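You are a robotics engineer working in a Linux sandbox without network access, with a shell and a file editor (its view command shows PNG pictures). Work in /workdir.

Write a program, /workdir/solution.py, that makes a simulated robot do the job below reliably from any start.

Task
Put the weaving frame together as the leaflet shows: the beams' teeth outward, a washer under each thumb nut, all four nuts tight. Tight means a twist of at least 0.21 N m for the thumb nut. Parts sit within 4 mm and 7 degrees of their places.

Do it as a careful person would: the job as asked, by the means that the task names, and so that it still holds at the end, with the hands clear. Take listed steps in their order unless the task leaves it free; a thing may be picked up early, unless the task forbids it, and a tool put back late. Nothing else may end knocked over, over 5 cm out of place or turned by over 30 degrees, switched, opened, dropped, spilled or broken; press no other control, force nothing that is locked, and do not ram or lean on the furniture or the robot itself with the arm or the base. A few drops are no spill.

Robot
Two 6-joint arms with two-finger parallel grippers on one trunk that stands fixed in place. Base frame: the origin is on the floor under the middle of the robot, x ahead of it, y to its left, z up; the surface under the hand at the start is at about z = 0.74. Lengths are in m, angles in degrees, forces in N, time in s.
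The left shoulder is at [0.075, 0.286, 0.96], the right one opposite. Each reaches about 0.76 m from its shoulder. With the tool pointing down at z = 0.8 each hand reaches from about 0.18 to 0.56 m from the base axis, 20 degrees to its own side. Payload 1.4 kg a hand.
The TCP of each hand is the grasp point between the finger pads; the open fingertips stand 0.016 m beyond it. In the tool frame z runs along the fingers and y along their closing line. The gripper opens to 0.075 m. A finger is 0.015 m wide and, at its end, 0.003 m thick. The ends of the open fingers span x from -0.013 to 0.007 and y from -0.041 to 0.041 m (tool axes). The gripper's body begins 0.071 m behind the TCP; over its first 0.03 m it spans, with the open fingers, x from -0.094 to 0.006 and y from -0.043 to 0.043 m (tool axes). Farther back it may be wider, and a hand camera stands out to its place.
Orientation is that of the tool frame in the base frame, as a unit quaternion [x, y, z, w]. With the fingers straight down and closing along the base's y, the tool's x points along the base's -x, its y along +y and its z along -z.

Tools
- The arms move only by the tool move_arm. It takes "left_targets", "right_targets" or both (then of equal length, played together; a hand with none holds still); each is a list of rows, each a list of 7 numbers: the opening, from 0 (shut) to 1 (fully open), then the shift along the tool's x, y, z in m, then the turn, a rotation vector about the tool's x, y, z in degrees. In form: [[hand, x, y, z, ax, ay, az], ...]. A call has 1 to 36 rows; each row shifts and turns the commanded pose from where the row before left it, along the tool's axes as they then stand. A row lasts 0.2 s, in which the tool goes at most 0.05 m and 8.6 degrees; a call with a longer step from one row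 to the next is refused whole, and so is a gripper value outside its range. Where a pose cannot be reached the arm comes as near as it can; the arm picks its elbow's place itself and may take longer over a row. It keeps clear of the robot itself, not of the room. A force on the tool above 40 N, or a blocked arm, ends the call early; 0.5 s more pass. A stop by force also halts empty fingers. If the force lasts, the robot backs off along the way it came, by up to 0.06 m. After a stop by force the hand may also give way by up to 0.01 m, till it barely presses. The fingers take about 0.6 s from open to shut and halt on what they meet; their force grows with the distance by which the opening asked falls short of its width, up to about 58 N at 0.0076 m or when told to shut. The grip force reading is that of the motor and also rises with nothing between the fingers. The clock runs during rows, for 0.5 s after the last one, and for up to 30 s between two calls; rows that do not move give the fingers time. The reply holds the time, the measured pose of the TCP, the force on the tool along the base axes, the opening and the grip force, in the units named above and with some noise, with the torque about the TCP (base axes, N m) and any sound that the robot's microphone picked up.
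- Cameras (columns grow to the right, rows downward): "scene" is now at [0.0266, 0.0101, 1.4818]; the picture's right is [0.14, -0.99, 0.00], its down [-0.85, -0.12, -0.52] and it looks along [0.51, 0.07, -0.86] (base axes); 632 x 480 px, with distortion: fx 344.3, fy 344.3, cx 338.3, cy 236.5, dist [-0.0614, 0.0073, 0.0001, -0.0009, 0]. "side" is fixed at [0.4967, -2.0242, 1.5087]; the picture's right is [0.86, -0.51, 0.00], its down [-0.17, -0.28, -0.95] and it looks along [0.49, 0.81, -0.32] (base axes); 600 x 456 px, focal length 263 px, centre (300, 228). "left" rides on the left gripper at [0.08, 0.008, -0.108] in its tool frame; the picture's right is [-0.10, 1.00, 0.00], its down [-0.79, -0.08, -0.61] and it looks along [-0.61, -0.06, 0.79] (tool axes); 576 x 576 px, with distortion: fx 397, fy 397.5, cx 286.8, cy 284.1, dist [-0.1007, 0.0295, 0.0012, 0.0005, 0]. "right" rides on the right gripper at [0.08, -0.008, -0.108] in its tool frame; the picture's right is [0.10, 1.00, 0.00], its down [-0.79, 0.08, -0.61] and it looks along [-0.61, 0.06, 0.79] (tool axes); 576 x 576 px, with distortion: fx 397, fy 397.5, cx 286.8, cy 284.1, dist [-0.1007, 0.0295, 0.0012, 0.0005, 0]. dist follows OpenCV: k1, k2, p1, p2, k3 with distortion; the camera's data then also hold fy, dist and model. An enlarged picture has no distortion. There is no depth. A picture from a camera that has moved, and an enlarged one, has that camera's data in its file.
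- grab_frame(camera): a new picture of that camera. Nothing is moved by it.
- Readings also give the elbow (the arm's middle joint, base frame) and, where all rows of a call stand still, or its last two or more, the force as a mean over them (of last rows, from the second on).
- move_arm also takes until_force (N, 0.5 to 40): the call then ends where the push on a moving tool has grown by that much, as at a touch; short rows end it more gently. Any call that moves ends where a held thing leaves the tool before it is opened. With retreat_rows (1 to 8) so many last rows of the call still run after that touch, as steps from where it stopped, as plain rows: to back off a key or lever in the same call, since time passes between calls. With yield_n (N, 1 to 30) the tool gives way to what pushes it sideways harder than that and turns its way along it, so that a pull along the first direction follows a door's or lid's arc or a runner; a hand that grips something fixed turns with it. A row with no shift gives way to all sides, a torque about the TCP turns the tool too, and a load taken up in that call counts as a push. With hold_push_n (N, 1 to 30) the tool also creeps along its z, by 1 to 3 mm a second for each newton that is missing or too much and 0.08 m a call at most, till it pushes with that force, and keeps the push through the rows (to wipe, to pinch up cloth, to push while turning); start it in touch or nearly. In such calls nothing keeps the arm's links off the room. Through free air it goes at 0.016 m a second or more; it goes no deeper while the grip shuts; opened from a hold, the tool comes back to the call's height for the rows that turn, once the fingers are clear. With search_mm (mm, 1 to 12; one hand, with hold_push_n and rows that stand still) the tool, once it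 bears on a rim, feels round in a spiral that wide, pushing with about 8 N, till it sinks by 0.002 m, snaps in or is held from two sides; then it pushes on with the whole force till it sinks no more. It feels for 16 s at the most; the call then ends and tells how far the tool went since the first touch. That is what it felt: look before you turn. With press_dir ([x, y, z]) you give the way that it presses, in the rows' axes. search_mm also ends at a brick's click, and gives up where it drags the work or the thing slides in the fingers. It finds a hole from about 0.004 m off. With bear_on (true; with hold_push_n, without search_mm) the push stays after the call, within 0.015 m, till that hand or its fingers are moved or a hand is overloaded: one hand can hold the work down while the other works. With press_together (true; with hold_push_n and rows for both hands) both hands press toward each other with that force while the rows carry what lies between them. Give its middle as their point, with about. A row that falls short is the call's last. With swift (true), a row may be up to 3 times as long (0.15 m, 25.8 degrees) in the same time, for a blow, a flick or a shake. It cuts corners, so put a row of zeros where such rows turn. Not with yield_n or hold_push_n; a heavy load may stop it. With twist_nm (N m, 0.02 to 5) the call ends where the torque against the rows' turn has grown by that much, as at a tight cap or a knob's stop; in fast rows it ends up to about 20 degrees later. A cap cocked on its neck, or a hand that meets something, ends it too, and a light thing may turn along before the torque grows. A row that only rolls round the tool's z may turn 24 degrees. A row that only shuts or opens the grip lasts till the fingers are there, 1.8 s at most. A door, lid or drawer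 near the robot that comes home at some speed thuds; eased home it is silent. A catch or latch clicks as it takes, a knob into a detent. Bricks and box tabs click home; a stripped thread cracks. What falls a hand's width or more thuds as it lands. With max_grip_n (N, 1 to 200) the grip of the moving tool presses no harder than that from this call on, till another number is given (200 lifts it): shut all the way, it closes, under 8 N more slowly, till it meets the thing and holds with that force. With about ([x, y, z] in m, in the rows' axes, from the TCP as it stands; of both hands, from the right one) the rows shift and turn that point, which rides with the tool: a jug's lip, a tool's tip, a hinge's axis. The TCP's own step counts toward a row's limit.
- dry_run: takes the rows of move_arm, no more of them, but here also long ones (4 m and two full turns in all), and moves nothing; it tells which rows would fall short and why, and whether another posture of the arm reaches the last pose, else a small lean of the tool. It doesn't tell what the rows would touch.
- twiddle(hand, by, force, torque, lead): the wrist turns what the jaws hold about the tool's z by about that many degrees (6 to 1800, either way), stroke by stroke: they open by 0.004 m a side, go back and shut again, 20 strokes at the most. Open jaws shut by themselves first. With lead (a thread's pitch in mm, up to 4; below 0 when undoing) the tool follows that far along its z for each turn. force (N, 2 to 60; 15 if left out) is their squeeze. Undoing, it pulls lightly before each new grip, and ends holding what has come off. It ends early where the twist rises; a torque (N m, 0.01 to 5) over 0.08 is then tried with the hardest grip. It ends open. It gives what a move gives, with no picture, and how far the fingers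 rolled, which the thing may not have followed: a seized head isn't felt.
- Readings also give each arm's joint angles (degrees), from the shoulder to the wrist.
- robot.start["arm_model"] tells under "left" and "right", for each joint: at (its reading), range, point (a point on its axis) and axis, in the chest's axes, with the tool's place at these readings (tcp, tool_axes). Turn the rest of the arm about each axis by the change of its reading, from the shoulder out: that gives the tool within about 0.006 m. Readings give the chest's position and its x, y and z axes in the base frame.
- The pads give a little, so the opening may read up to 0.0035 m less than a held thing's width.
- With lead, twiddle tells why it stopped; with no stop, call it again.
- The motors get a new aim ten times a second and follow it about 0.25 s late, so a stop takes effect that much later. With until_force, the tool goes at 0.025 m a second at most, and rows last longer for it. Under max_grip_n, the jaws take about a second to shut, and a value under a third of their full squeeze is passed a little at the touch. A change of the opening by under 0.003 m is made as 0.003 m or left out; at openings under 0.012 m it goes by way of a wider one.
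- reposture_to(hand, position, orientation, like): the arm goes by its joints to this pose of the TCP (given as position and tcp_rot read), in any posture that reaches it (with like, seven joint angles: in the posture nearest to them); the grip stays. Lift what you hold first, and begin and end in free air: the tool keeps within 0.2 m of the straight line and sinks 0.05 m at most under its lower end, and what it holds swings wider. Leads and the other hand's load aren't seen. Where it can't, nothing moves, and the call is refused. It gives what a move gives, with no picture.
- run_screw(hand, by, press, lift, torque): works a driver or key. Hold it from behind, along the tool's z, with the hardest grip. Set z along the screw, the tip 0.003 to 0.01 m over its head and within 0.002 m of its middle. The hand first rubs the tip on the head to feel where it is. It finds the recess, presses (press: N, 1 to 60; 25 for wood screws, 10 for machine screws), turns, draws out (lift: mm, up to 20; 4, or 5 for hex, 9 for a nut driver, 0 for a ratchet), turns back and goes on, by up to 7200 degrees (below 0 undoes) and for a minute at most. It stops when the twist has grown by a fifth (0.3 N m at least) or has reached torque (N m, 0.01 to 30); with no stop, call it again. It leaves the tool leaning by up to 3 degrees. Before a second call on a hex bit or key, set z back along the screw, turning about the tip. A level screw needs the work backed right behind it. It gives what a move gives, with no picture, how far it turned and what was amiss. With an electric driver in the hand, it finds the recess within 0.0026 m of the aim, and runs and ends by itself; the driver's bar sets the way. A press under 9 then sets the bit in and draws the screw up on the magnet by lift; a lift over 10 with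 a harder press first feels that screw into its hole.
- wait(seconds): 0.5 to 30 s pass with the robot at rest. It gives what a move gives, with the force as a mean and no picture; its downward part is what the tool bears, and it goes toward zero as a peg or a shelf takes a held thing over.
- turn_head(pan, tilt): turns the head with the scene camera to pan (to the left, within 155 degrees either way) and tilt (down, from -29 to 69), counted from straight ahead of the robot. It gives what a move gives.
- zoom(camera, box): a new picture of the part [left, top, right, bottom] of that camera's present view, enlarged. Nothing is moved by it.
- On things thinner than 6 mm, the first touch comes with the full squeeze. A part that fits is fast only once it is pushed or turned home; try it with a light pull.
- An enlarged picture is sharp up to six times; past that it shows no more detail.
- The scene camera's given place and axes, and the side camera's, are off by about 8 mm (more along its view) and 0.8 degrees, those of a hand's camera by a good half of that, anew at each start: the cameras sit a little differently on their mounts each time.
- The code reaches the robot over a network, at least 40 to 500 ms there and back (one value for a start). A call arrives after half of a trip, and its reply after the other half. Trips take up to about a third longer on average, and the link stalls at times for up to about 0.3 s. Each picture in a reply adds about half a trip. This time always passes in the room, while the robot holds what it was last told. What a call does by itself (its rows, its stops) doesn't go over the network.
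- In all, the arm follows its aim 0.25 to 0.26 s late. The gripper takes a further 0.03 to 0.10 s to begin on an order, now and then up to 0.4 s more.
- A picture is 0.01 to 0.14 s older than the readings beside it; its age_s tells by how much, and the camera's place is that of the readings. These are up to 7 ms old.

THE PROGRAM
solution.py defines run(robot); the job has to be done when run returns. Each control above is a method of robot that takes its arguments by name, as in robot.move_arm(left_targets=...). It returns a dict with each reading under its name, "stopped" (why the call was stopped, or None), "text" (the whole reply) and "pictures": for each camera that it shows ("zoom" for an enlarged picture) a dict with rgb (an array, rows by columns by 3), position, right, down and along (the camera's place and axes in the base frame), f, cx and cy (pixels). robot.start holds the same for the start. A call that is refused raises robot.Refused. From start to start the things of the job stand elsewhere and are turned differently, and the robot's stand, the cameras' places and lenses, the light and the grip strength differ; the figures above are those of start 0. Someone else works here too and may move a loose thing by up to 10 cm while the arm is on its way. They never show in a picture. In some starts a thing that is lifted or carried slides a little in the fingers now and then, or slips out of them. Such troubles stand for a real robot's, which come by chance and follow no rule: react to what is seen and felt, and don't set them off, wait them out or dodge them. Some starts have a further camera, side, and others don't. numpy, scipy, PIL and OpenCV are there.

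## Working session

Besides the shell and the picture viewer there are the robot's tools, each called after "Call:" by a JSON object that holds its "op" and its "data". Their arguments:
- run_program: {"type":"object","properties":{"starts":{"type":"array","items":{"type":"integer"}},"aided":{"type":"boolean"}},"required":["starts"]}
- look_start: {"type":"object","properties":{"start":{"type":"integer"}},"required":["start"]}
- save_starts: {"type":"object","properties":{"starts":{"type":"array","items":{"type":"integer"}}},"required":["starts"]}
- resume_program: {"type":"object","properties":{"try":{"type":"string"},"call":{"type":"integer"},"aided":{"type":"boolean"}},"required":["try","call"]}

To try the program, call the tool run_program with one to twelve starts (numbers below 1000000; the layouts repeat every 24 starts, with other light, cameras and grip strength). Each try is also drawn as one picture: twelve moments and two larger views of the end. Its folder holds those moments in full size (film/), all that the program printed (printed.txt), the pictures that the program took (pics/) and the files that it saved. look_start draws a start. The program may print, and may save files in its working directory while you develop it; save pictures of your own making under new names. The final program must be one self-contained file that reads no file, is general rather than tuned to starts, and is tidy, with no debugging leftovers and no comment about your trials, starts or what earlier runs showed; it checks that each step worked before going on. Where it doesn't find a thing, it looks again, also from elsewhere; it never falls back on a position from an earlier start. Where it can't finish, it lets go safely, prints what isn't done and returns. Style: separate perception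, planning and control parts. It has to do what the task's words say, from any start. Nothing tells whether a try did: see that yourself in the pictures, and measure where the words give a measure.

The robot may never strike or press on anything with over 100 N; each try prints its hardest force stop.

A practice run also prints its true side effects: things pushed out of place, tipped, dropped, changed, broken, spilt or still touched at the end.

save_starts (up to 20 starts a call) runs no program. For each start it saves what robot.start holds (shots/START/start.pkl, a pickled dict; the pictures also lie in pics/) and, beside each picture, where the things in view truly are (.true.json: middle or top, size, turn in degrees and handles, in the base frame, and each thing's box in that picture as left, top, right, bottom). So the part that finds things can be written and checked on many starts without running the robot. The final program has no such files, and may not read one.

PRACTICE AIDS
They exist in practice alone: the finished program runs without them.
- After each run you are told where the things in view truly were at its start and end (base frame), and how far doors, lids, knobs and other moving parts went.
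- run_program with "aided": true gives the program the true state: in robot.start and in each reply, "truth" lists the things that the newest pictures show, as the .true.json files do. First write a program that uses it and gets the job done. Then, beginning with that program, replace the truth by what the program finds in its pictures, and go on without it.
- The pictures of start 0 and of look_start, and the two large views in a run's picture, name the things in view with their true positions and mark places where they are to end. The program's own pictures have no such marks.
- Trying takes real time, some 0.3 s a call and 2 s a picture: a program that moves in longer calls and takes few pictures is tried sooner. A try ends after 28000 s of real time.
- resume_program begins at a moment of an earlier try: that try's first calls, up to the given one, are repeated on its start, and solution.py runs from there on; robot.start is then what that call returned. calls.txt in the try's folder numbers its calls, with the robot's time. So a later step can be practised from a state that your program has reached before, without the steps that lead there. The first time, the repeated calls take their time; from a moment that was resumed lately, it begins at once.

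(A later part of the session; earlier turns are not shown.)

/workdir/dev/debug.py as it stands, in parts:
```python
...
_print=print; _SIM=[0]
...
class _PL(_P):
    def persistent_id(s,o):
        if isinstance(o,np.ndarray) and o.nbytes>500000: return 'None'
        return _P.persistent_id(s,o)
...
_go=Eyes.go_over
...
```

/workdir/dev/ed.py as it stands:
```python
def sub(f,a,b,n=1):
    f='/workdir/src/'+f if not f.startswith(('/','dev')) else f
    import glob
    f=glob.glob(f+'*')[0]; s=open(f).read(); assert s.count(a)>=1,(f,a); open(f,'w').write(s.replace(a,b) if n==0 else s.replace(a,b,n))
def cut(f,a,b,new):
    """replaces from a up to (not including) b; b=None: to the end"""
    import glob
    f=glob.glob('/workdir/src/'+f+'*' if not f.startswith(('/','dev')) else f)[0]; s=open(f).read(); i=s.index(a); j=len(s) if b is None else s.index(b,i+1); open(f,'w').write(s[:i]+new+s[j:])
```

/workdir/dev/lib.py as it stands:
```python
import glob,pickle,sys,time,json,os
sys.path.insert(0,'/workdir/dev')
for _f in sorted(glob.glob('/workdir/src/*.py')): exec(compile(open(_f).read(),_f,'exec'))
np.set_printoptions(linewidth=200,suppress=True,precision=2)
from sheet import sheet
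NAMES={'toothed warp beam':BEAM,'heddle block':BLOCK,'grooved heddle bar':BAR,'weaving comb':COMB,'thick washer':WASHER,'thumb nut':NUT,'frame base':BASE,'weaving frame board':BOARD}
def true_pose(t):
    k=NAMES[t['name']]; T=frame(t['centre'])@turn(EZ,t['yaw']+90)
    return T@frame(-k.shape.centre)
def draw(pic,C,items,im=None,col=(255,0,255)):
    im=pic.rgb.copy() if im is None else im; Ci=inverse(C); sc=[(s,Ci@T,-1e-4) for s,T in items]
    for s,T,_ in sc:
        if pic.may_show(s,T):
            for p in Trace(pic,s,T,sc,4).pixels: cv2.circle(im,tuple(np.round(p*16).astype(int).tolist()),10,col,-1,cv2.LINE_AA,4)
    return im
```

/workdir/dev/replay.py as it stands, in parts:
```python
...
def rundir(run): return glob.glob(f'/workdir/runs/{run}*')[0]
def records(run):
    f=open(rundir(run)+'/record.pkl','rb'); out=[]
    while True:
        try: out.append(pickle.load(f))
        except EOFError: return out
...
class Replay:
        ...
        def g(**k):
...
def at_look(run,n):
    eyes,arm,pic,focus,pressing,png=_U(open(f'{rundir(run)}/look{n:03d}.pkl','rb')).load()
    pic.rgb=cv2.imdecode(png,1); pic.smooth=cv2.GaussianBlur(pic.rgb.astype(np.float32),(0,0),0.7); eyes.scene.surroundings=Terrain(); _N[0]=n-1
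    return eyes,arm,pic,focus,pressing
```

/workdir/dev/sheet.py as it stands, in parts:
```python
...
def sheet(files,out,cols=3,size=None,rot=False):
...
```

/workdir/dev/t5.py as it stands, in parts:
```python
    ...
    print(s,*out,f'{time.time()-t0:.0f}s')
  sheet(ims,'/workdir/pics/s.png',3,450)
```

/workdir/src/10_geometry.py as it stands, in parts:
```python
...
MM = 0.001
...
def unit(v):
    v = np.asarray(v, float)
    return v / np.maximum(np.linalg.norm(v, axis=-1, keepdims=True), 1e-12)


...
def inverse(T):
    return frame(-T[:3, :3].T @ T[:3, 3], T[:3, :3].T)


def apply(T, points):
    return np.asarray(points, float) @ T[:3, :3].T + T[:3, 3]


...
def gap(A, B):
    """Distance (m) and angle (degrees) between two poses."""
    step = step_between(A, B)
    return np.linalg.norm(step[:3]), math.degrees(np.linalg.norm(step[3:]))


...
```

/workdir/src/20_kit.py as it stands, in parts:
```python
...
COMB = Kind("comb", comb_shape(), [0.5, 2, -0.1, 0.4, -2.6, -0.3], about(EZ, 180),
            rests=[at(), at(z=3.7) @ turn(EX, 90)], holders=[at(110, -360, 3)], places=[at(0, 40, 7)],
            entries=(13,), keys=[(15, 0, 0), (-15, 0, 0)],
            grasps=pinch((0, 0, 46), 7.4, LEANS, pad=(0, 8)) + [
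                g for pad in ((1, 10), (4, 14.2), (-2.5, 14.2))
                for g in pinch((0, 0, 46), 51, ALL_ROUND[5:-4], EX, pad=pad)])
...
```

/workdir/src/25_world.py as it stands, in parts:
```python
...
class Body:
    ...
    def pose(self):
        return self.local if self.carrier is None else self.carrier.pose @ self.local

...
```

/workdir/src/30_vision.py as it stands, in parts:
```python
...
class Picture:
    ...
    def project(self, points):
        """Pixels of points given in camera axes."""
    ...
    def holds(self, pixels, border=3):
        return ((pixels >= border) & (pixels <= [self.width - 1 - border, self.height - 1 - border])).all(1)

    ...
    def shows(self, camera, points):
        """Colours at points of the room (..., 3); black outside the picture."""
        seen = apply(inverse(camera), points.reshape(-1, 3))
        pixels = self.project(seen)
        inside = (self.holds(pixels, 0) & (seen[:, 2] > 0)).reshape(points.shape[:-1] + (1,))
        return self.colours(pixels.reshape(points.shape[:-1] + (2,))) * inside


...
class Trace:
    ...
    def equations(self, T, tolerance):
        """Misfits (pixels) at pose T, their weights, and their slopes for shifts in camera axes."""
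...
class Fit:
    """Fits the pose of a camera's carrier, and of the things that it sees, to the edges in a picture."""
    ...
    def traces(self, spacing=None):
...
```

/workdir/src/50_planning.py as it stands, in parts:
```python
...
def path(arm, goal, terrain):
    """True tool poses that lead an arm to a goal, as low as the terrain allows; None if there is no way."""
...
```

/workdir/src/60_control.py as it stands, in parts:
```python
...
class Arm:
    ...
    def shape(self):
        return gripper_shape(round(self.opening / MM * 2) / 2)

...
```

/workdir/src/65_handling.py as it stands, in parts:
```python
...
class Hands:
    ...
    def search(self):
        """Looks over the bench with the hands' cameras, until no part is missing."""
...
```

Call:
{"op": "run_program", "data": {"starts": [0,1,3,7]}}

```text
start 0: the program ran to its end; ended at 339 s after 191 calls; force stops 0; side effects: none; picture: runs/029_start0/film.png
truly, at the start (base frame, m): toothed warp beam middle [0.51, 0.27, 0.767], turned -90.0 degrees; heddle block middle [0.571, -0.125, 0.768], turned 12.0 degrees; toothed warp beam middle [0.51, 0.34, 0.767], turned -90.0 degrees; heddle block middle [0.408, -0.283, 0.772], turned -116.0 degrees; grooved heddle bar middle [0.574, 0.486, 0.76], turned 134.0 degrees; weaving comb middle [0.62, -0.29, 0.789], turned -90.0 degrees; thick washer middle [0.544, -0.13, 0.759], turned -89.0 degrees; thick washer middle [0.545, -0.185, 0.759], turned -90.0 degrees; thick washer middle [0.545, -0.24, 0.759], turned -90.0 degrees; thick washer middle [0.545, -0.295, 0.759], turned -90.0 degrees; thumb nut middle [0.382, -0.163, 0.756], turned -147.0 degrees; thumb nut middle [0.368, -0.107, 0.756], turned -162.0 degrees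; thumb nut middle [0.495, -0.203, 0.756], turned -163.0 degrees; thumb nut middle [0.38, -0.226, 0.756], turned -12.0 degrees; frame base middle [0.52, 0.07, 0.776], turned -90.0 degrees; weaving frame board middle [0.51, 0.07, 0.754], turned -90.0 degrees
truly, at the end (base frame, m): toothed warp beam middle [0.51, 0.27, 0.767], turned -90.0 degrees; heddle block middle [0.445, 0.04, 0.78], turned 90.0 degrees; toothed warp beam middle [0.51, 0.34, 0.767], turned -90.0 degrees; heddle block middle [0.595, 0.04, 0.78], turned -90.0 degrees; grooved heddle bar middle [0.52, 0.039, 0.794], turned 90.0 degrees; weaving comb middle [0.62, -0.29, 0.789], turned -90.0 degrees; thick washer middle [0.544, -0.13, 0.759], turned -89.0 degrees; thick washer middle [0.545, -0.185, 0.759], turned -90.0 degrees; thick washer middle [0.545, -0.24, 0.759], turned -90.0 degrees; thick washer middle [0.545, -0.295, 0.759], turned -90.0 degrees; thumb nut middle [0.382, -0.163, 0.756], turned -147.0 degrees; thumb nut middle [0.368, -0.107, 0.756], turned -162.0 degrees; thumb nut middle [0.495, -0.203, 0.756], turned -163.0 degrees; thumb nut middle [0.38, -0.226, 0.756], turned -12.0 degrees
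Looking again: a bar is not where it was.
Looking again: the comb has gone from under the hand.
Looking again: the comb has gone from under the hand.
Looking again: the comb has gone from under the hand.
Not done: a comb is not in its place.

start 1: the program ran to its end; ended at 472 s after 228 calls; force stops 0; side effects: none; picture: runs/029_start1/film.png
truly, at the start (base frame, m): toothed warp beam middle [0.51, 0.37, 0.767], turned -90.0 degrees; heddle block middle [0.649, -0.269, 0.753], turned 146.0 degrees; toothed warp beam middle [0.51, 0.44, 0.767], turned -90.0 degrees; heddle block middle [0.392, -0.155, 0.772], turned -151.0 degrees; grooved heddle bar middle [0.472, 0.586, 0.76], turned 82.0 degrees; weaving comb middle [0.62, -0.19, 0.789], turned -90.0 degrees; thick washer middle [0.545, -0.03, 0.759], turned -90.0 degrees; thick washer middle [0.545, -0.085, 0.759], turned -90.0 degrees; thick washer middle [0.545, -0.14, 0.759], turned -90.0 degrees; thick washer middle [0.545, -0.195, 0.759], turned -90.0 degrees; thumb nut middle [0.436, -0.028, 0.756], turned 9.0 degrees; thumb nut middle [0.489, -0.088, 0.756], turned -177.0 degrees; thumb nut middle [0.484, -0.214, 0.756], turned -50.0 degrees; thumb nut middle [0.375, -0.235, 0.756], turned 74.0 degrees; frame base middle [0.52, 0.17, 0.776], turned -90.0 degrees; weaving frame board middle [0.51, 0.17, 0.754], turned -90.0 degrees
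truly, at the end (base frame, m): toothed warp beam middle [0.51, 0.37, 0.767], turned -90.0 degrees; heddle block middle [0.54, -0.275, 0.75], turned 165.0 degrees; toothed warp beam middle [0.51, 0.44, 0.767], turned -90.0 degrees; heddle block middle [0.595, 0.139, 0.78], turned -90.0 degrees; grooved heddle bar middle [0.472, 0.586, 0.76], turned 82.0 degrees; weaving comb middle [0.462, -0.154, 0.786], turned -150.0 degrees; thick washer middle [0.545, -0.03, 0.759], turned -90.0 degrees; thick washer middle [0.545, -0.085, 0.759], turned -90.0 degrees; thick washer middle [0.545, -0.14, 0.759], turned -90.0 degrees; thick washer middle [0.545, -0.195, 0.759], turned -90.0 degrees; thumb nut middle [0.436, -0.028, 0.756], turned 9.0 degrees; thumb nut middle [0.489, -0.088, 0.756], turned -177.0 degrees; thumb nut middle [0.484, -0.214, 0.756], turned -50.0 degrees; thumb nut middle [0.375, -0.235, 0.756], turned 74.0 degrees
Looking again: a block is not where it was.
Looking again: a block is not where it was.
Looking again: a block is not where it was.
Looking again: the comb is not in the fingers as it was.
Not done: a block is not in its place; a bar is not in its place; a comb is not in its place.

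start 3: the program ran to its end; ended at 498 s after 263 calls; force stops 0; side effects: none; picture: runs/029_start3/film.png
truly, at the start (base frame, m): toothed warp beam middle [0.51, 0.32, 0.767], turned -90.0 degrees; heddle block middle [0.571, -0.324, 0.75], turned 126.0 degrees; toothed warp beam middle [0.51, 0.39, 0.767], turned -90.0 degrees; heddle block middle [0.538, -0.288, 0.772], turned -70.0 degrees; grooved heddle bar middle [0.453, 0.516, 0.76], turned -163.0 degrees; weaving comb middle [0.62, -0.24, 0.789], turned -90.0 degrees; thick washer middle [0.545, -0.08, 0.759], turned -90.0 degrees; thick washer middle [0.545, -0.135, 0.759], turned -90.0 degrees; thick washer middle [0.545, -0.19, 0.759], turned -90.0 degrees; thick washer middle [0.545, -0.245, 0.759], turned -90.0 degrees; thumb nut middle [0.393, -0.059, 0.756], turned -111.0 degrees; thumb nut middle [0.456, -0.044, 0.756], turned -88.0 degrees; thumb nut middle [0.402, -0.177, 0.756], turned 66.0 degrees; thumb nut middle [0.479, -0.226, 0.756], turned 79.0 degrees; frame base middle [0.52, 0.12, 0.776], turned -90.0 degrees; weaving frame board middle [0.51, 0.12, 0.754], turned -90.0 degrees
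truly, at the end (base frame, m): toothed warp beam middle [0.51, 0.32, 0.767], turned -90.0 degrees; heddle block middle [0.445, 0.09, 0.78], turned -90.0 degrees; toothed warp beam middle [0.51, 0.39, 0.767], turned -90.0 degrees; heddle block middle [0.595, 0.09, 0.78], turned -90.0 degrees; grooved heddle bar middle [0.519, 0.089, 0.794], turned 90.0 degrees; weaving comb middle [0.62, -0.24, 0.789], turned -90.0 degrees; thick washer middle [0.545, -0.08, 0.759], turned -90.0 degrees; thick washer middle [0.545, -0.135, 0.759], turned -90.0 degrees; thick washer middle [0.545, -0.19, 0.759], turned -90.0 degrees; thick washer middle [0.545, -0.245, 0.759], turned -90.0 degrees; thumb nut middle [0.393, -0.059, 0.756], turned -111.0 degrees; thumb nut middle [0.456, -0.044, 0.756], turned -88.0 degrees; thumb nut middle [0.402, -0.177, 0.756], turned 66.0 degrees; thumb nut middle [0.479, -0.226, 0.756], turned 79.0 degrees
Looking again: the bar has gone from under the hand.
Looking again: the comb has gone from under the hand.
Looking again: the comb has gone from under the hand.
Looking again: the comb has gone from under the hand.
Not done: a comb is not in its place.

start 7: the program ran to its end; ended at 522 s after 267 calls; force stops 0; side effects: none; picture: runs/029_start7/film.png
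truly, at the start (base frame, m): toothed warp beam middle [0.51, 0.32, 0.767], turned -90.0 degrees; heddle block middle [0.639, -0.025, 0.759], turned -33.0 degrees; toothed warp beam middle [0.51, 0.39, 0.767], turned -90.0 degrees; heddle block middle [0.683, -0.284, 0.753], turned 70.0 degrees; grooved heddle bar middle [0.465, 0.507, 0.76], turned 59.0 degrees; weaving comb middle [0.62, -0.24, 0.789], turned -90.0 degrees; thick washer middle [0.545, -0.08, 0.759], turned -90.0 degrees; thick washer middle [0.545, -0.135, 0.759], turned -90.0 degrees; thick washer middle [0.545, -0.19, 0.759], turned -90.0 degrees; thick washer middle [0.545, -0.245, 0.759], turned -90.0 degrees; thumb nut middle [0.523, -0.295, 0.756], turned 25.0 degrees; thumb nut middle [0.395, -0.096, 0.756], turned -38.0 degrees; thumb nut middle [0.372, -0.203, 0.756], turned 115.0 degrees; thumb nut middle [0.401, -0.266, 0.756], turned 79.0 degrees; frame base middle [0.52, 0.12, 0.776], turned -90.0 degrees; weaving frame board middle [0.51, 0.12, 0.754], turned -90.0 degrees
truly, at the end (base frame, m): toothed warp beam middle [0.51, 0.32, 0.767], turned -90.0 degrees; heddle block middle [0.595, 0.09, 0.78], turned -90.0 degrees; toothed warp beam middle [0.51, 0.39, 0.767], turned -90.0 degrees; heddle block middle [0.445, 0.09, 0.78], turned 90.0 degrees; grooved heddle bar middle [0.52, 0.089, 0.794], turned 90.0 degrees; weaving comb middle [0.488, -0.215, 0.786], turned 0.0 degrees; thick washer middle [0.545, -0.08, 0.759], turned -90.0 degrees; thick washer middle [0.545, -0.135, 0.759], turned -90.0 degrees; thick washer middle [0.545, -0.19, 0.759], turned -90.0 degrees; thick washer middle [0.545, -0.245, 0.759], turned -90.0 degrees; thumb nut middle [0.523, -0.295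, 0.756], turned 25.0 degrees; thumb nut middle [0.395, -0.096, 0.756], turned -38.0 degrees; thumb nut middle [0.372, -0.203, 0.756], turned 115.0 degrees; thumb nut middle [0.401, -0.266, 0.756], turned 79.0 degrees
Looking again: a block is not where it was.
Looking again: a block is not where it was.
Looking again: the comb is not in the fingers as it was.
Looking again: the comb has gone from under the hand.
Not done: a comb is not in its place.
```

```bash
cd /workdir; W=150 dev/L 029 "MOVE|SLIDE|slid|SETBACK|STOP|SOUND|FOUND|REFUSED|Error"
```

```text
== 029_start0
[36] MOVE right block from [390.5 -289.9 772.] cost 5.8 lean 45 w 0.03 to 0 t=75
[62] MOVE right block from [557.5 -134.7 767.3] cost 8.7 lean 31 w 0.02 to (([374.5, -5. , 749.]), 59, 0) t=121
[80] MOVE left block from [374.5 -5. 772.] cost 0.4 lean 12 w 0.02 to 1 t=153
[85] FOUND AGAIN 9/0 True 0s
[85] MOVE left block from [382.3 -9.2 772.] cost 0.4 lean 12 w 0.02 to 1 t=166
[112] MOVE left bar from [572.5 476.5 759.7] cost 2.0 lean 28 w 0.022 to 0 t=210
[114] FOUND AGAIN 65/0 True 7s
[114] MOVE left bar from [525.2 432.2 759.7] cost 1.6 lean 20 w 0.022 to 0 t=222
[116] SETBACK Looking again: a bar is not where it was. find_again<come_over<take<carry<fill<work sim 205 real 237
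[128] MOVE left bar from [571.8 475.4 759.7] cost 2.0 lean 28 w 0.022 to 0 t=254
[155] MOVE right comb from [601.6 -300.6 789.] cost 6.2 lean 48 w 0.0074 to 0 t=298
[159] FOUND AGAIN 1/0 True 9s
[161] SETBACK Looking again: the comb has gone from under the hand. take<carry<fill<work sim 286 real 323
[171] MOVE right comb from [601.6 -300.6 789.] cost 8.2 lean 48 w 0.0074 to 0 t=334
[175] SETBACK Looking again: the comb has gone from under the hand. take<carry<fill<work sim 305 real 342
[185] MOVE right comb from [601.6 -300.6 789.] cost 9.0 lean 28 w 0.0074 to (([374.5, -6.5, 749.]), 149, 0) t=354
[187] FOUND AGAIN 1/0 True 6s
[190] SETBACK Looking again: the comb has gone from under the hand. take<carry<fill<work sim 331 real 372
== 029_start1
[39] MOVE left block from [394.9 -141.7 772.] cost 3.1 lean 35 w 0.03 to 0 t=78
[44] FOUND AGAIN 0/0 True 3s
[69] SLIDE right block [652.6 -254.3 752.4] by [-90. 0. 0.] lean 35
[74] FOUND AGAIN 0/0 False 0s
[80] SETBACK Looking again: a block is not where it was. find_again<slide<carry<fill<work sim 170 real 181
[96] SLIDE right block [647.8 -254.8 752.5] by [-90. 0. 0.] lean 35
[99] FOUND AGAIN 0/1 False 0s
[105] FOUND AGAIN 82/3 False 5s
[105] slid to [640.2 -254.8 754.3] False
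[105] SLIDE right block [640.2 -254.8 754.3] by [-80. 0. 0.] lean 35
[107] FOUND AGAIN 0/1 False 0s
[107] slid to [645.3 -255.1 751.7] False
[107] SLIDE right block [645.3 -255.1 751.7] by [-90. 0. 0.] lean 35
[109] FOUND AGAIN 0/0 False 0s
[116] FOUND AGAIN 87/7 False 3s
[116] slid to [640.3 -256.7 752.4] False
[116] SLIDE right block [640.3 -256.7 752.4] by [-80. 0. 0.] lean 35
[118] FOUND AGAIN 0/1 False 0s
[124] SETBACK Looking again: a block is not where it was. find_again<slide<carry<fill<work sim 254 real 289
[139] SLIDE right block [635.5 -254.9 752.4] by [-100. 0. 0.] lean 35
[142] FOUND AGAIN 0/0 False 0s
[147] FOUND AGAIN 97/2 False 1s
[147] slid to [633.7 -257.4 752.4] False
[147] SLIDE right block [633.7 -257.4 752.4] by [-100. 0. 0.] lean 35
[149] FOUND AGAIN 0/0 False 0s
[154] FOUND AGAIN 91/11 True 1s
[154] slid to [623.4 -257. 750.] True
[154] SLIDE right block [623.4 -257. 750.] by [-110. -10. 0.] lean 28
[161] SETBACK Looking again: a block is not where it was. find_again<slide<carry<fill<work sim 327 real 377
[198] SLIDE right block [586.8 -256.6 750.7] by [-50. -10. 0.] lean 20
[200] FOUND AGAIN 1/2 False 2s
[206] FOUND AGAIN 23/8 True 0s
[206] slid to [560.5 -258.4 750.] True
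[206] SLIDE right block [560.5 -258.4 750.] by [-40. -20. 0.] lean 20
[208] FOUND AGAIN 0/1 True 0s
[213] FOUND AGAIN 27/12 True 0s
[213] slid to [543.5 -260.7 750.] True
[213] MOVE right comb from [622.2 -175.6 789.] cost 4.8 lean 35 w 0.0074 to (([397. , -78.5, 749.]), 150, 0) t=477
[222] SETBACK Looking again: the comb is not in the fingers as it was. check_load<take<carry<fill<work sim 450 real 492
== 029_start3
[41] MOVE right block from [540.3 -283.5 772.] cost 9.7 lean 0 w 0.02 to (([439. , -105.5, 749.]), 90, 0) t=78
[60] MOVE left block from [436.8 -105.5 772.] cost 3.1 lean 35 w 0.03 to 0 t=120
[90] SLIDE right block [573.2 -318.6 750.] by [-60. -20. 0.] lean 20
[99] FOUND AGAIN 60/7 True 2s
[99] slid to [568.8 -318.2 750.] True
[99] SLIDE right block [568.8 -318.2 750.] by [-60. -20. 0.] lean 20
[107] FOUND AGAIN 61/5 False 2s
[107] slid to [566.1 -316.2 751.] False
[107] SLIDE right block [566.1 -316.2 751.] by [-60. -20. 0.] lean 20
[109] FOUND AGAIN 0/1 False 0s
[114] FOUND AGAIN 60/6 False 2s
[114] slid to [562.9 -315.8 751.2] False
[114] SLIDE right block [562.9 -315.8 751.2] by [-60. -20. 0.] lean 20
[116] FOUND AGAIN 1/1 False 0s
[121] FOUND AGAIN 61/1 True 2s
[121] slid to [560.4 -316.6 750.] True
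[121] SLIDE right block [560.4 -316.6 750.] by [-60. -20. 0.] lean 0
[128] FOUND AGAIN 54/2 True 0s
[128] slid to [552.1 -319. 750.] True
[128] MOVE right block from [552.1 -319. 750.] cost 13.1 lean 45 w 0.03 to (([386.5, 26.5, 749.]), 150, 0) t=257
[130] FOUND AGAIN 0/0 True 0s
[150] MOVE left block from [386.9 26.1 772.] cost 0.0 lean 0 w 0.03 to 1 t=296
[172] MOVE left bar from [447.9 525.7 759.7] cost 1.0 lean 20 w 0.022 to 0 t=348
[174] FOUND AGAIN 0/0 True 10s
[176] SETBACK Looking again: the bar has gone from under the hand. take<carry<fill<work sim 333 real 370
[193] MOVE left bar from [449.7 519.6 759.7] cost 1.5 lean 10 w 0.022 to 0 t=392
[213] MOVE right comb from [621.4 -234.7 788.9] cost 9.0 lean 28 w 0.0074 to (([386.5, 23.5, 749.]), 150, 0) t=429
[217] FOUND AGAIN 1/0 True 6s
[219] SETBACK Looking again: the comb has gone from under the hand. take<carry<fill<work sim 401 real 451
[235] MOVE right comb from [621.4 -234.7 788.9] cost 10.9 lean 42 w 0.0074 to (([386.5, 23.5, 749.]), 150, 0) t=483
[238] FOUND AGAIN 1/0 True 6s
[240] SETBACK Looking again: the comb has gone from under the hand. take<carry<fill<work sim 445 real 506
[256] MOVE right comb from [621.4 -234.7 788.9] cost 11.0 lean 28 w 0.0074 to (([386.5, 23.5, 749.]), 150, 0) t=540
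[259] FOUND AGAIN 1/0 True 6s
[261] SETBACK Looking again: the comb has gone from under the hand. take<carry<fill<work sim 488 real 563
== 029_start7
[35] MOVE right block from [642.9 -37.7 759.] cost 29.7 lean 45 w 0.03 to (([405.4, -55. , 759.]), -38, 90) t=76
[58] MOVE left block from [393.9 -36.2 759.] cost 14.6 lean 45 w 0.03 to (([394., -35., 749.]), 30, 0) t=121
[77] MOVE left block from [394.6 -34.2 772.] cost 3.2 lean 35 w 0.03 to 0 t=163
[99] SLIDE right block [685.6 -295.7 753.] by [10. -20. 0.] lean 41
[104] FOUND AGAIN 0/0 False 5s
[110] SETBACK Looking again: a block is not where it was. find_again<slide<carry<fill<work sim 219 real 255
[123] SLIDE right block [685.7 -295.8 753.1] by [10. -20. 0.] lean 41
[126] FOUND AGAIN 0/0 False 4s
[131] SETBACK Looking again: a block is not where it was. find_again<slide<carry<fill<work sim 262 real 309
[143] MOVE right comb from [623.1 -251.8 789.] cost 4.4 lean 28 w 0.0074 to (([437.5, -167. , 749.]), 90, 0) t=333
[153] SETBACK Looking again: the comb is not in the fingers as it was. check_load<take<carry<fill<work sim 300 real 356
[189] MOVE right block from [686.2 -296.5 752.6] cost 19.4 lean 38 w 0.03 to (([405.4, -58. , 759.]), -38, 90) t=437
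[191] FOUND AGAIN 0/0 False 0s
[207] MOVE right block from [394.5 -38.7 759.] cost 5.7 lean 35 w 0.03 to 1 t=471
[229] MOVE left bar from [466.7 498.5 759.7] cost 1.0 lean 20 w 0.022 to 0 t=523
[233] MOVE left bar from [471. 494.6 759.7] cost 1.0 lean 20 w 0.022 to 0 t=536
[260] MOVE right comb from [492.1 -226.7 786.] cost 6.5 lean 0 w 0.0074 to (([394., -44., 749.]), 120, 0) t=587
[266] SETBACK Looking again: the comb has gone from under the hand. take<carry<fill<work sim 515 real 602
```

```bash
cd /workdir && dev/R 029_start0 112 116; dev/R 029_start0 155 190 | grep -v SURVEY; dev/R 029_start1 213 222;  dev/R 029_start3 172 176; dev/R 029_start7 143 153; dev/R 029_start7 260 266
```

```text
[112] l40 0.60/635 b0.8/311 t 0.7/0.2 m 1.04 d 0.8/0.4
[112] MOVE left bar from [572.5 476.5 759.7] cost 2.0 lean 28 w 0.022 to 0 t=210
[114] l41 0.59/330 b0.0/0 t 1.6/0.3 m 0.55 d 0.0/0.0
[114] FOUND AGAIN 65/0 True 7s
[114] MOVE left bar from [525.2 432.2 759.7] cost 1.6 lean 20 w 0.022 to 0 t=222
[116] l42 0.46/456 b0.0/0 t 1.5/0.3 m 0.37 d 0.0/0.0
[116] SETBACK Looking again: a bar is not where it was. find_again<come_over<take<carry<fill<work sim 205 real 237
[155] l53 0.61/718 b0.9/476 t 1.0/0.2 m 0.63 d 0.2/1.2
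[155] MOVE right comb from [601.6 -300.6 789.] cost 6.2 lean 48 w 0.0074 to 0 t=298
[159] r54 0.40/292 b0.0/0 t 1.0/0.1 m 0.56 d 0.0/0.0
[159] FOUND AGAIN 1/0 True 9s
[161] r55 0.54/400 b0.0/0 t 0.5/0.1 m 0.49 d 0.0/0.0
[161] SETBACK Looking again: the comb has gone from under the hand. take<carry<fill<work sim 286 real 323
[171] MOVE right comb from [601.6 -300.6 789.] cost 8.2 lean 48 w 0.0074 to 0 t=334
[173] r56 0.43/275 b0.0/0 t 0.8/0.2 m 0.66 d 0.8/0.2
[175] r57 0.56/394 b0.0/0 t 0.6/0.1 m 0.51 d 0.0/0.0
[175] SETBACK Looking again: the comb has gone from under the hand. take<carry<fill<work sim 305 real 342
[185] MOVE right comb from [601.6 -300.6 789.] cost 9.0 lean 28 w 0.0074 to (([374.5, -6.5, 749.]), 149, 0) t=354
[187] r58 0.52/397 b0.0/0 t 1.8/0.2 m 0.59 d 0.0/0.0
[187] FOUND AGAIN 1/0 True 6s
[190] r59 0.50/460 b0.0/0 t 0.1/0.1 m 0.51 d 0.0/0.0
[190] SETBACK Looking again: the comb has gone from under the hand. take<carry<fill<work sim 331 real 372
[213] r51 0.46/837 b0.0/0 t 1.0/0.1 
[213] FOUND AGAIN 27/12 True 0s
[213] slid to [543.5 -260.7 750.] True
[213] MOVE right comb from [622.2 -175.6 789.] cost 4.8 lean 35 w 0.0074 to (([397. , -78.5, 749.]), 150, 0) t=477
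[215] r52 0.54/393 b0.0/0 t 1.0/0.3 m 0.61 d 0.3/0.7
[217] r53 0.51/433 b0.0/0 t 0.3/0.1 m 0.65 d 0.2/0.0
[219] r54 0.60/630 b0.0/0 t 0.6/0.1 m 0.42 d 0.0/0.0
[222] r55 0.73/335 b0.0/0 t 0.2/0.1 m 0.55 d 0.0/0.0
[222] SETBACK Looking again: the comb is not in the fingers as it was. check_load<take<carry<fill<work sim 450 real 492
[172] l53 0.63/605 b0.9/343 t 1.3/0.2 m 1.07 d 0.7/0.6
[172] MOVE left bar from [447.9 525.7 759.7] cost 1.0 lean 20 w 0.022 to 0 t=348
[174] l54 0.55/299 b0.0/0 t 1.2/0.2 m 0.51 d 0.0/0.0
[174] FOUND AGAIN 0/0 True 10s
[176] l55 0.55/303 b0.0/0 t 0.7/0.1 m 0.56 d 0.0/0.0
[176] SETBACK Looking again: the bar has gone from under the hand. take<carry<fill<work sim 333 real 370
[143] SURVEY 13s base [525. 108.] beam [516 378 767]; beam [516 308 767]; comb [623 -252 789]; bar [467 498 760]; block~ [686 -296 753]; nut [526 -307 756]; nut [405 -277
[143] MOVE right comb from [623.1 -251.8 789.] cost 4.4 lean 28 w 0.0074 to (([437.5, -167. , 749.]), 90, 0) t=333
[146] r39 0.57/467 b0.0/0 t 1.5/0.2 m 0.65 d 0.5/0.2
[148] r40 0.54/493 b0.0/0 t 0.7/0.1 m 0.61 d 0.0/0.1
[150] r41 0.58/564 b0.0/0 t 0.7/0.1 m 0.5 d 0.0/0.0
[153] r42 0.56/402 b0.0/0 t 1.0/0.1 m 0.58 d 0.0/0.0
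[153] SETBACK Looking again: the comb is not in the fingers as it was. check_load<take<carry<fill<work sim 300 real 356
[260] l82 0.58/739 b0.8/494 t 0.9/0.0 m 0.73 d 0.7/0.9
[260] MOVE right comb from [492.1 -226.7 786.] cost 6.5 lean 0 w 0.0074 to (([394., -44., 749.]), 120, 0) t=587
[264] r83 0.60/745 b0.1/2 t 2.7/0.3 m 0.68 d 0.3/0.1
[266] r84 0.56/722 b0.0/0 t 0.6/0.0 m 0.49 d 0.0/0.0
[266] SETBACK Looking again: the comb has gone from under the hand. take<carry<fill<work sim 515 real 602
```

```bash
cd /workdir && cat > dev/crop.py <<'E'
# crop.py COLS HALF [CY] run:n,n run:n ... : the fingers' region of look pictures, enlarged
import sys,glob,cv2,numpy as np
a=sys.argv[1:]; cols=int(a.pop(0)); h=int(a.pop(0)); cy=int(a.pop(0)) if a[0].isdigit() else 245; ims=[]; S=min(1260//cols,480)
for it in a:
  r,ns=it.split(':'); d=glob.glob(f'/workdir/runs/{r}*')[0] if r!='rp' else '/tmp/rp'
  for n in ns.split(','):
    im=cv2.imread(f'{d}/look{int(n):03d}.jpg'); im=cv2.resize(im[max(cy-h,0):cy+h,max(288-h,0):288+h],(S,S),interpolation=cv2.INTER_CUBIC); cv2.putText(im,n,(2,14),0,.5,(0,0,255),1); ims.append(im)
while len(ims)%cols: ims.append(ims[0]*0)
cv2.imwrite('/workdir/pics/s.png',np.vstack([np.hstack(ims[i:i+cols]) for i in range(0,len(ims),cols)]))
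E
python3 dev/crop.py 3 150 029_start0:41,55,59 029_start1:55 029_start3:55 029_start7:84
```

```text
(no output)
```

View /workdir/pics/s.png

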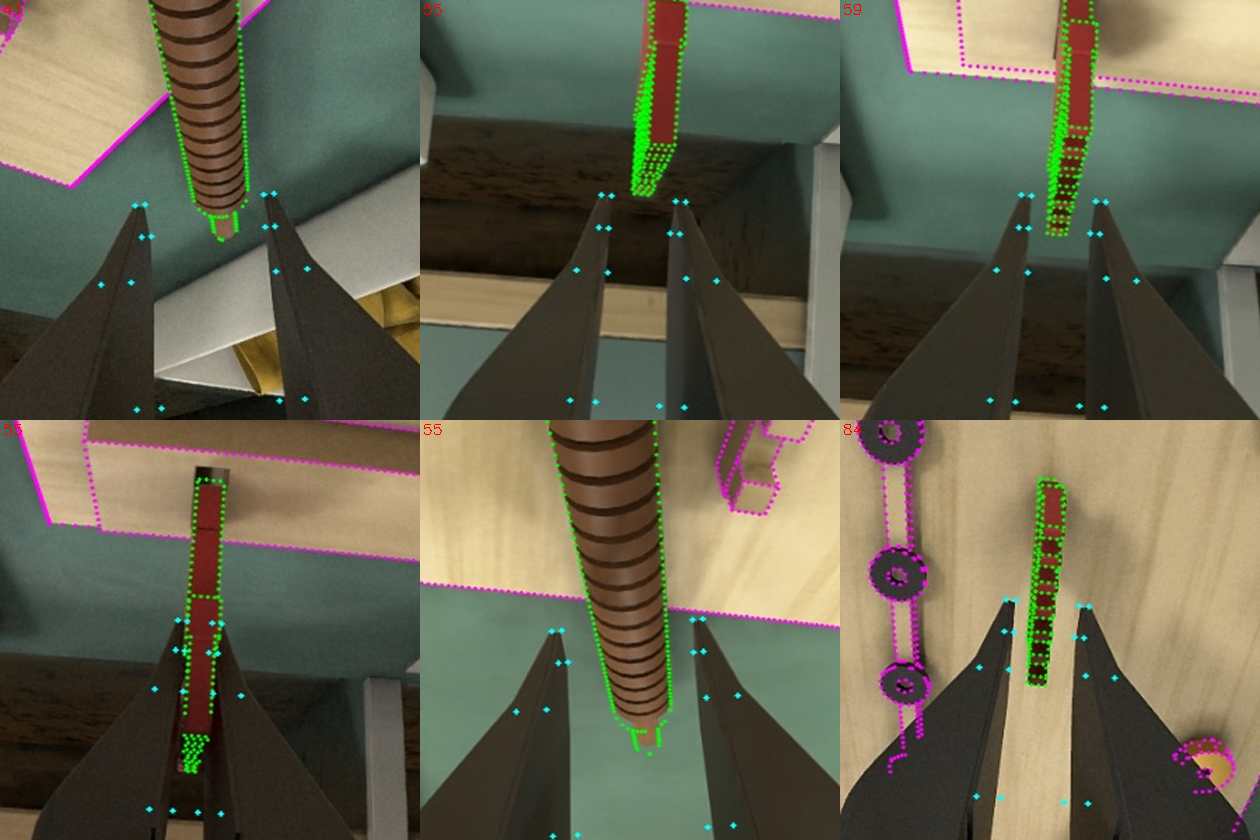

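```bash
cd /workdir && cat > dev/raw.py <<'E'
# raw.py COLS run:n:x0:y0:size ... : raw crops of look pictures
exec(open('/workdir/dev/replay.py').read())
a=sys.argv[1:]; cols=int(a.pop(0)); ims=[]; S=min(1260//cols,630)
for it in a:
    r,n,x,y,w=it.split(':'); x,y,w=int(x),int(y),int(w); e,arm,pic,f,p=at_look(r,int(n))
    ims.append(cv2.resize(pic.rgb[y:y+w,x:x+w],(S,S),interpolation=cv2.INTER_CUBIC))
sheet(ims,'/workdir/pics/s.png',cols)
E
python3 dev/raw.py 3 029_start0:41:210:110:170 029_start0:55:210:60:190 029_start0:59:210:80:190 029_start1:55:190:110:250 029_start3:55:210:170:170 029_start7:84:200:130:170
```

```text
(no output)
```

View /workdir/pics/s.png

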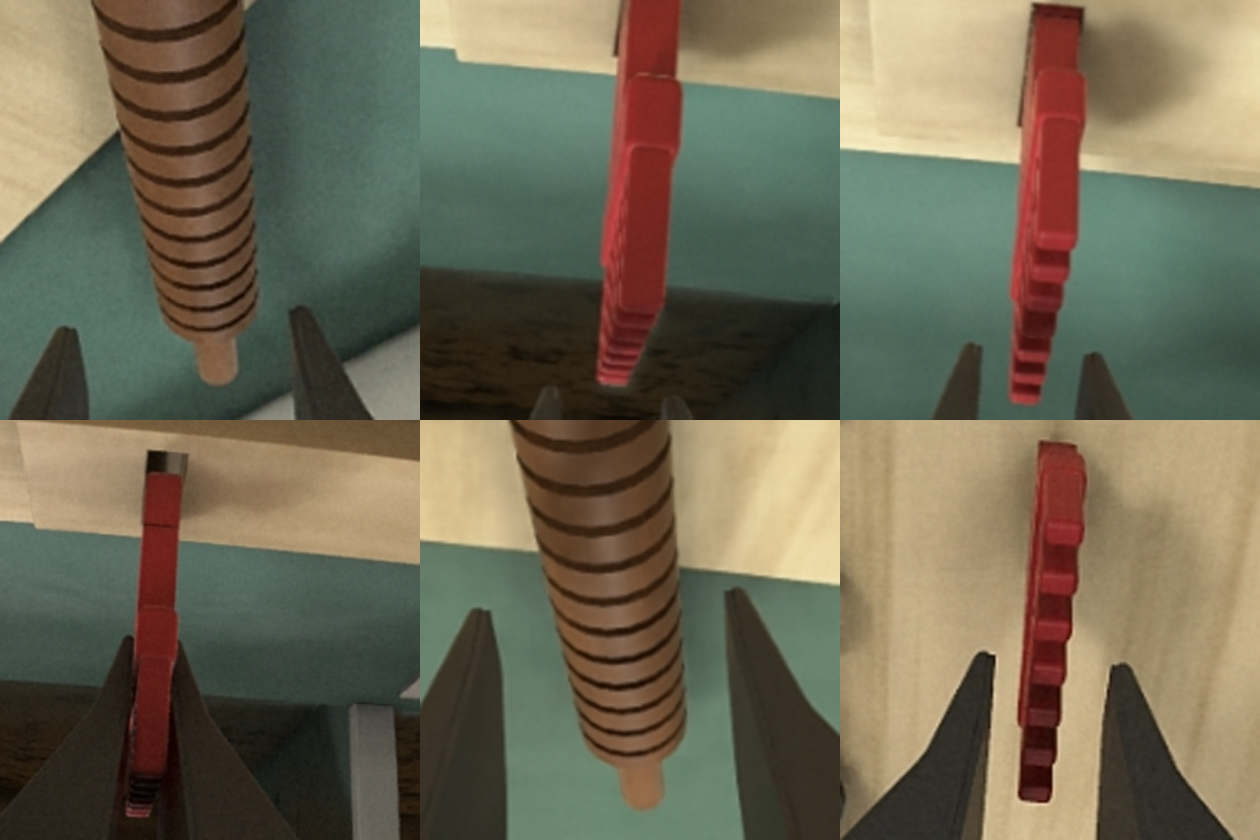

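```bash
cd /workdir && cat > dev/why.py <<'E'
# why.py COLS run:n:x0:y0:size ... : the focus's edge points, coloured by trust (green good, red none)
exec(open('/workdir/dev/replay.py').read())
def why(r,n,quiet=False):
    e,arm,pic,f,p=at_look(r,int(n)); 
    for b in e.scene.parts+[e.scene.base]: b.kind=globals()[b.kind.name.upper()]
    got=[]; run0=Fit.run
    def rr(self,s):
        x=run0(self,s)
        for i,t in enumerate(self.things):
            if t.pieces[0][0] is f.kind.shape and gap(t.prior,f.local if f.carrier is arm else f.pose)[0]<.02 and (len(self.things)==1)==(f.carrier is arm): got.append((t.presence,self,i))
        return x
    Fit.run=rr
    try: m=_go(e,arm,pic,f,p)
    except Setback as s: m=-1
    Fit.run=run0
    if not got: return m,pic,None,None,None
    _,fit,i=max(got,key=lambda g:g[0]); tr=[t for j,_,t in fit.traces() if j==i][0]; tr.search(3)
    mis,w,_,seen=tr.equations(inverse(fit.viewer.pose@fit.mount)@fit.things[i].pose,.9)
    return m,pic,tr,mis*seen[:,2]/pic.focal[0]*1000,w/tr.weight
if __name__=='__main__':
  a=sys.argv[1:]; cols=int(a.pop(0)); ims=[]; S=min(1260//cols,630)
  for it in a:
    r,n,x,y,w=it.split(':'); x,y,w=int(x),int(y),int(w); m,pic,tr,mis,t=why(r,n)
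    im=cv2.resize(pic.rgb[y:y+w,x:x+w],(S,S),interpolation=cv2.INTER_CUBIC)
    for p,v,o in zip(tr.pixels,t,tr.outline): cv2.circle(im,tuple(np.round(((p-(x,y)+.5)*S/w-.5)*16).astype(int).tolist()),32 if o else 18,(0,255,0) if v>.5 else (255,255,0) if v>.2 else (0,0,255),-1,cv2.LINE_AA,4)
    _print(it,'%.2f'%m,'outline misfit %.2f mm'%np.median(mis[tr.outline&(t>.1)]),len(tr),tr.outline.sum(),tr.distinct.sum()); ims.append(im)
  sheet(ims,'/workdir/pics/s.png',cols)
E
python3 dev/why.py 3 029_start0:41:120:0:300 029_start0:55:210:60:190 029_start0:59:210:80:190 029_start1:55:190:110:250 029_start3:55:130:0:340 029_start7:84:200:130:170
```

```text
029_start0:41:120:0:300 0.55 outline misfit -0.10 mm 141 123 141
029_start0:55:210:60:190 0.49 outline misfit -0.04 mm 303 149 134
029_start0:59:210:80:190 0.51 outline misfit 0.02 mm 256 124 110
029_start1:55:190:110:250 0.55 outline misfit -0.14 mm 146 132 144
029_start3:55:130:0:340 0.56 outline misfit -0.08 mm 170 151 170
029_start7:84:200:130:170 0.49 outline misfit -0.27 mm 158 62 80
```

View /workdir/pics/s.png

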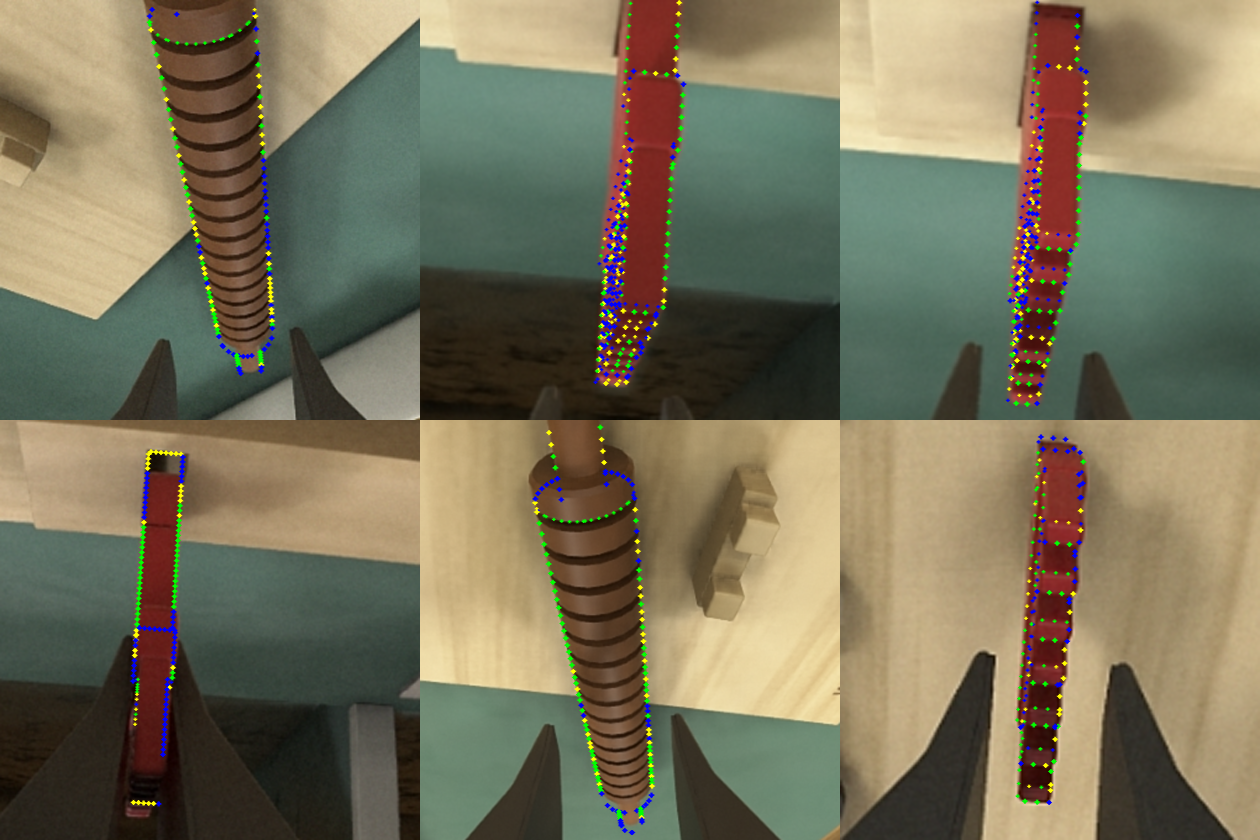

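```bash
cd /workdir && cat > /tmp/v.py <<'E'
exec(open('/workdir/dev/replay.py').read())
c=[]
for r in ('029_start0','029_start1','029_start3','029_start7'):
    for f in sorted(glob.glob(rundir(r)+'/look*.pkl')):
        n=int(f[-7:-4]); e,arm,pic,fo,p=at_look(r,n); cb=[b for b in e.scene.parts if b.kind is COMB]
        if not cb or cb[0].carrier: continue
        T=inverse(arm.pose@arm.mount)@cb[0].pose; px=pic.project(apply(T,COMB.shape.corners)); m=apply(T,COMB.shape.centre)
        if pic.holds(px,20).all() and m[2]>.05:
            side=abs(unit(m)@T[:3,1]); c.append((side*np.ptp(px,axis=0).max(),r,n,px.min(0),px.max(0),side))
c.sort(key=lambda x:-x[0]); ims=[]
for _,r,n,lo,hi,side in c[:12:2]:
    e,arm,pic,fo,p=at_look(r,n); _go(e,arm,pic,fo,p) if fo is None or fo.carrier is None else 0
    cb=[b for b in e.scene.parts if b.kind is COMB][0]; T=inverse(arm.pose@arm.mount)@cb.pose
    g=np.stack(np.meshgrid(np.arange(-35,35,1/6),np.arange(80,-4,-1/6)),-1); y=3.7*np.sign(inverse(T)[1,3]); P=np.insert(g,1,y,axis=2)*MM
    im=pic.shows(np.eye(4),apply(T,P)).astype(np.uint8)
    for x in range(-30,31,10): im[::3,(x+35)*6]=(255,255,0)
    for z in range(0,80,10): im[(80-z)*6,::3]=(255,255,0)
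    ims.append(im); _print(r,n,round(side,2))
sheet(ims,'/workdir/pics/s.png',3)
E
python3 /tmp/v.py
```

```text
Traceback (most recent call last):
  File "/tmp/v.py", line 5, in <module>
    n=int(f[-7:-4]); e,arm,pic,fo,p=at_look(r,n); cb=[b for b in e.scene.parts if b.kind is COMB]
                                    ~~~~~~~^^^^^
  File "<string>", line 42, in at_look
cv2.error: OpenCV(4.12.0) /io/opencv/modules/imgcodecs/src/loadsave.cpp:1266: error: (-215:Assertion failed) !buf.empty() in function 'imdecode_'
```

View /workdir/pics/s.png

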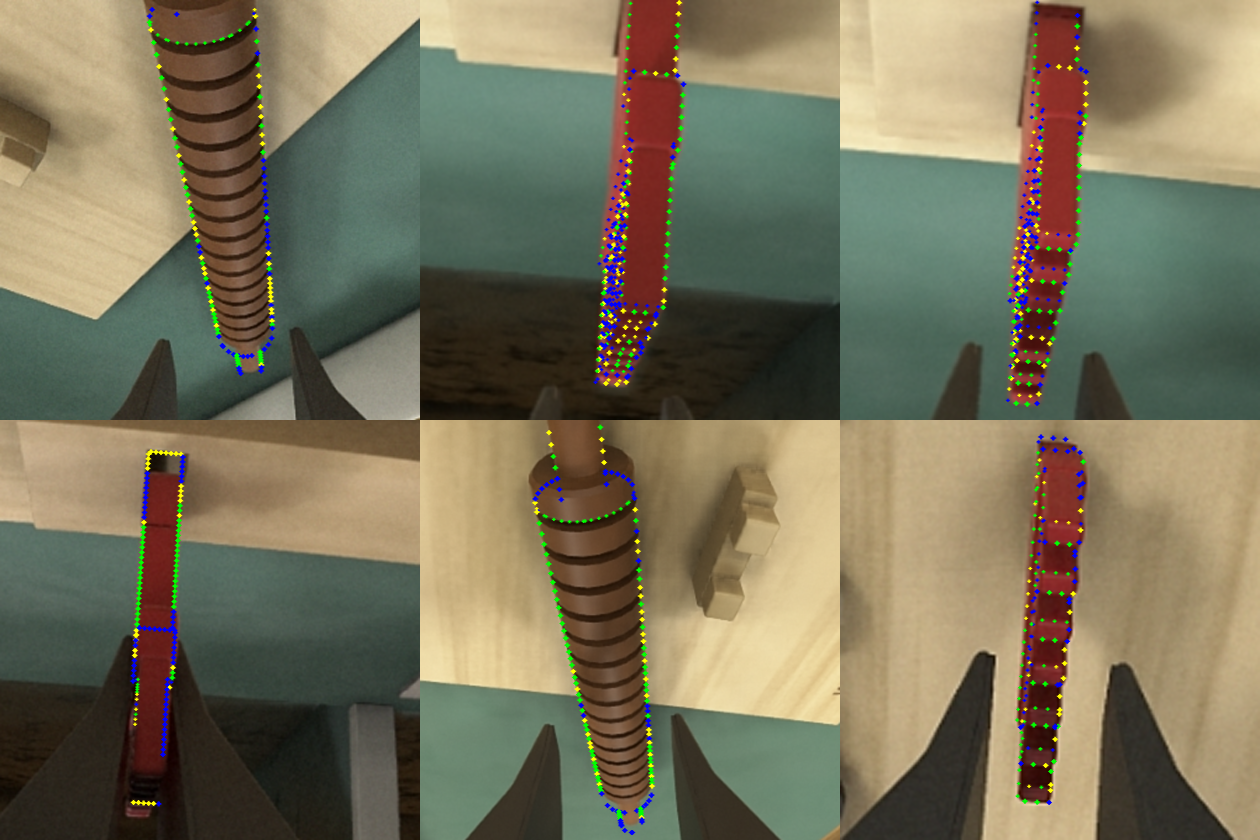

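```bash
cd /workdir && sed -i "s/if isinstance(o,np.ndarray) and o.nbytes>500000: return 'None'/if isinstance(o,np.ndarray) and o.nbytes>500000 and o.ndim>1: return 'None'/" dev/debug.py && cat > /tmp/e.py <<'E'
import sys; sys.path.insert(0,'/workdir/dev')
from ed import *
sub('dev/replay.py',"    pic.rgb=cv2.imdecode(png,1);","    if png is None: png=[r['pictures'][arm.side]['rgb'] for m,k,r in records(run) if m=='grab_frame' and k['camera']==arm.side and np.allclose(r['pictures'][arm.side]['position'],pic.read_pose[:3,3],atol=1e-7)][0]\n    pic.rgb=cv2.imdecode(png,1);")
sub('dev/replay.py',"def records(run):","@functools.lru_cache(1)\ndef records(run):")
E
python3 /tmp/e.py; python3 /tmp/v.py && echo ok
```

```text
029_start3 36 0.76
029_start3 41 0.59
029_start3 39 0.58
029_start0 37 0.91
029_start0 35 0.91
029_start1 48 0.42
ok
```

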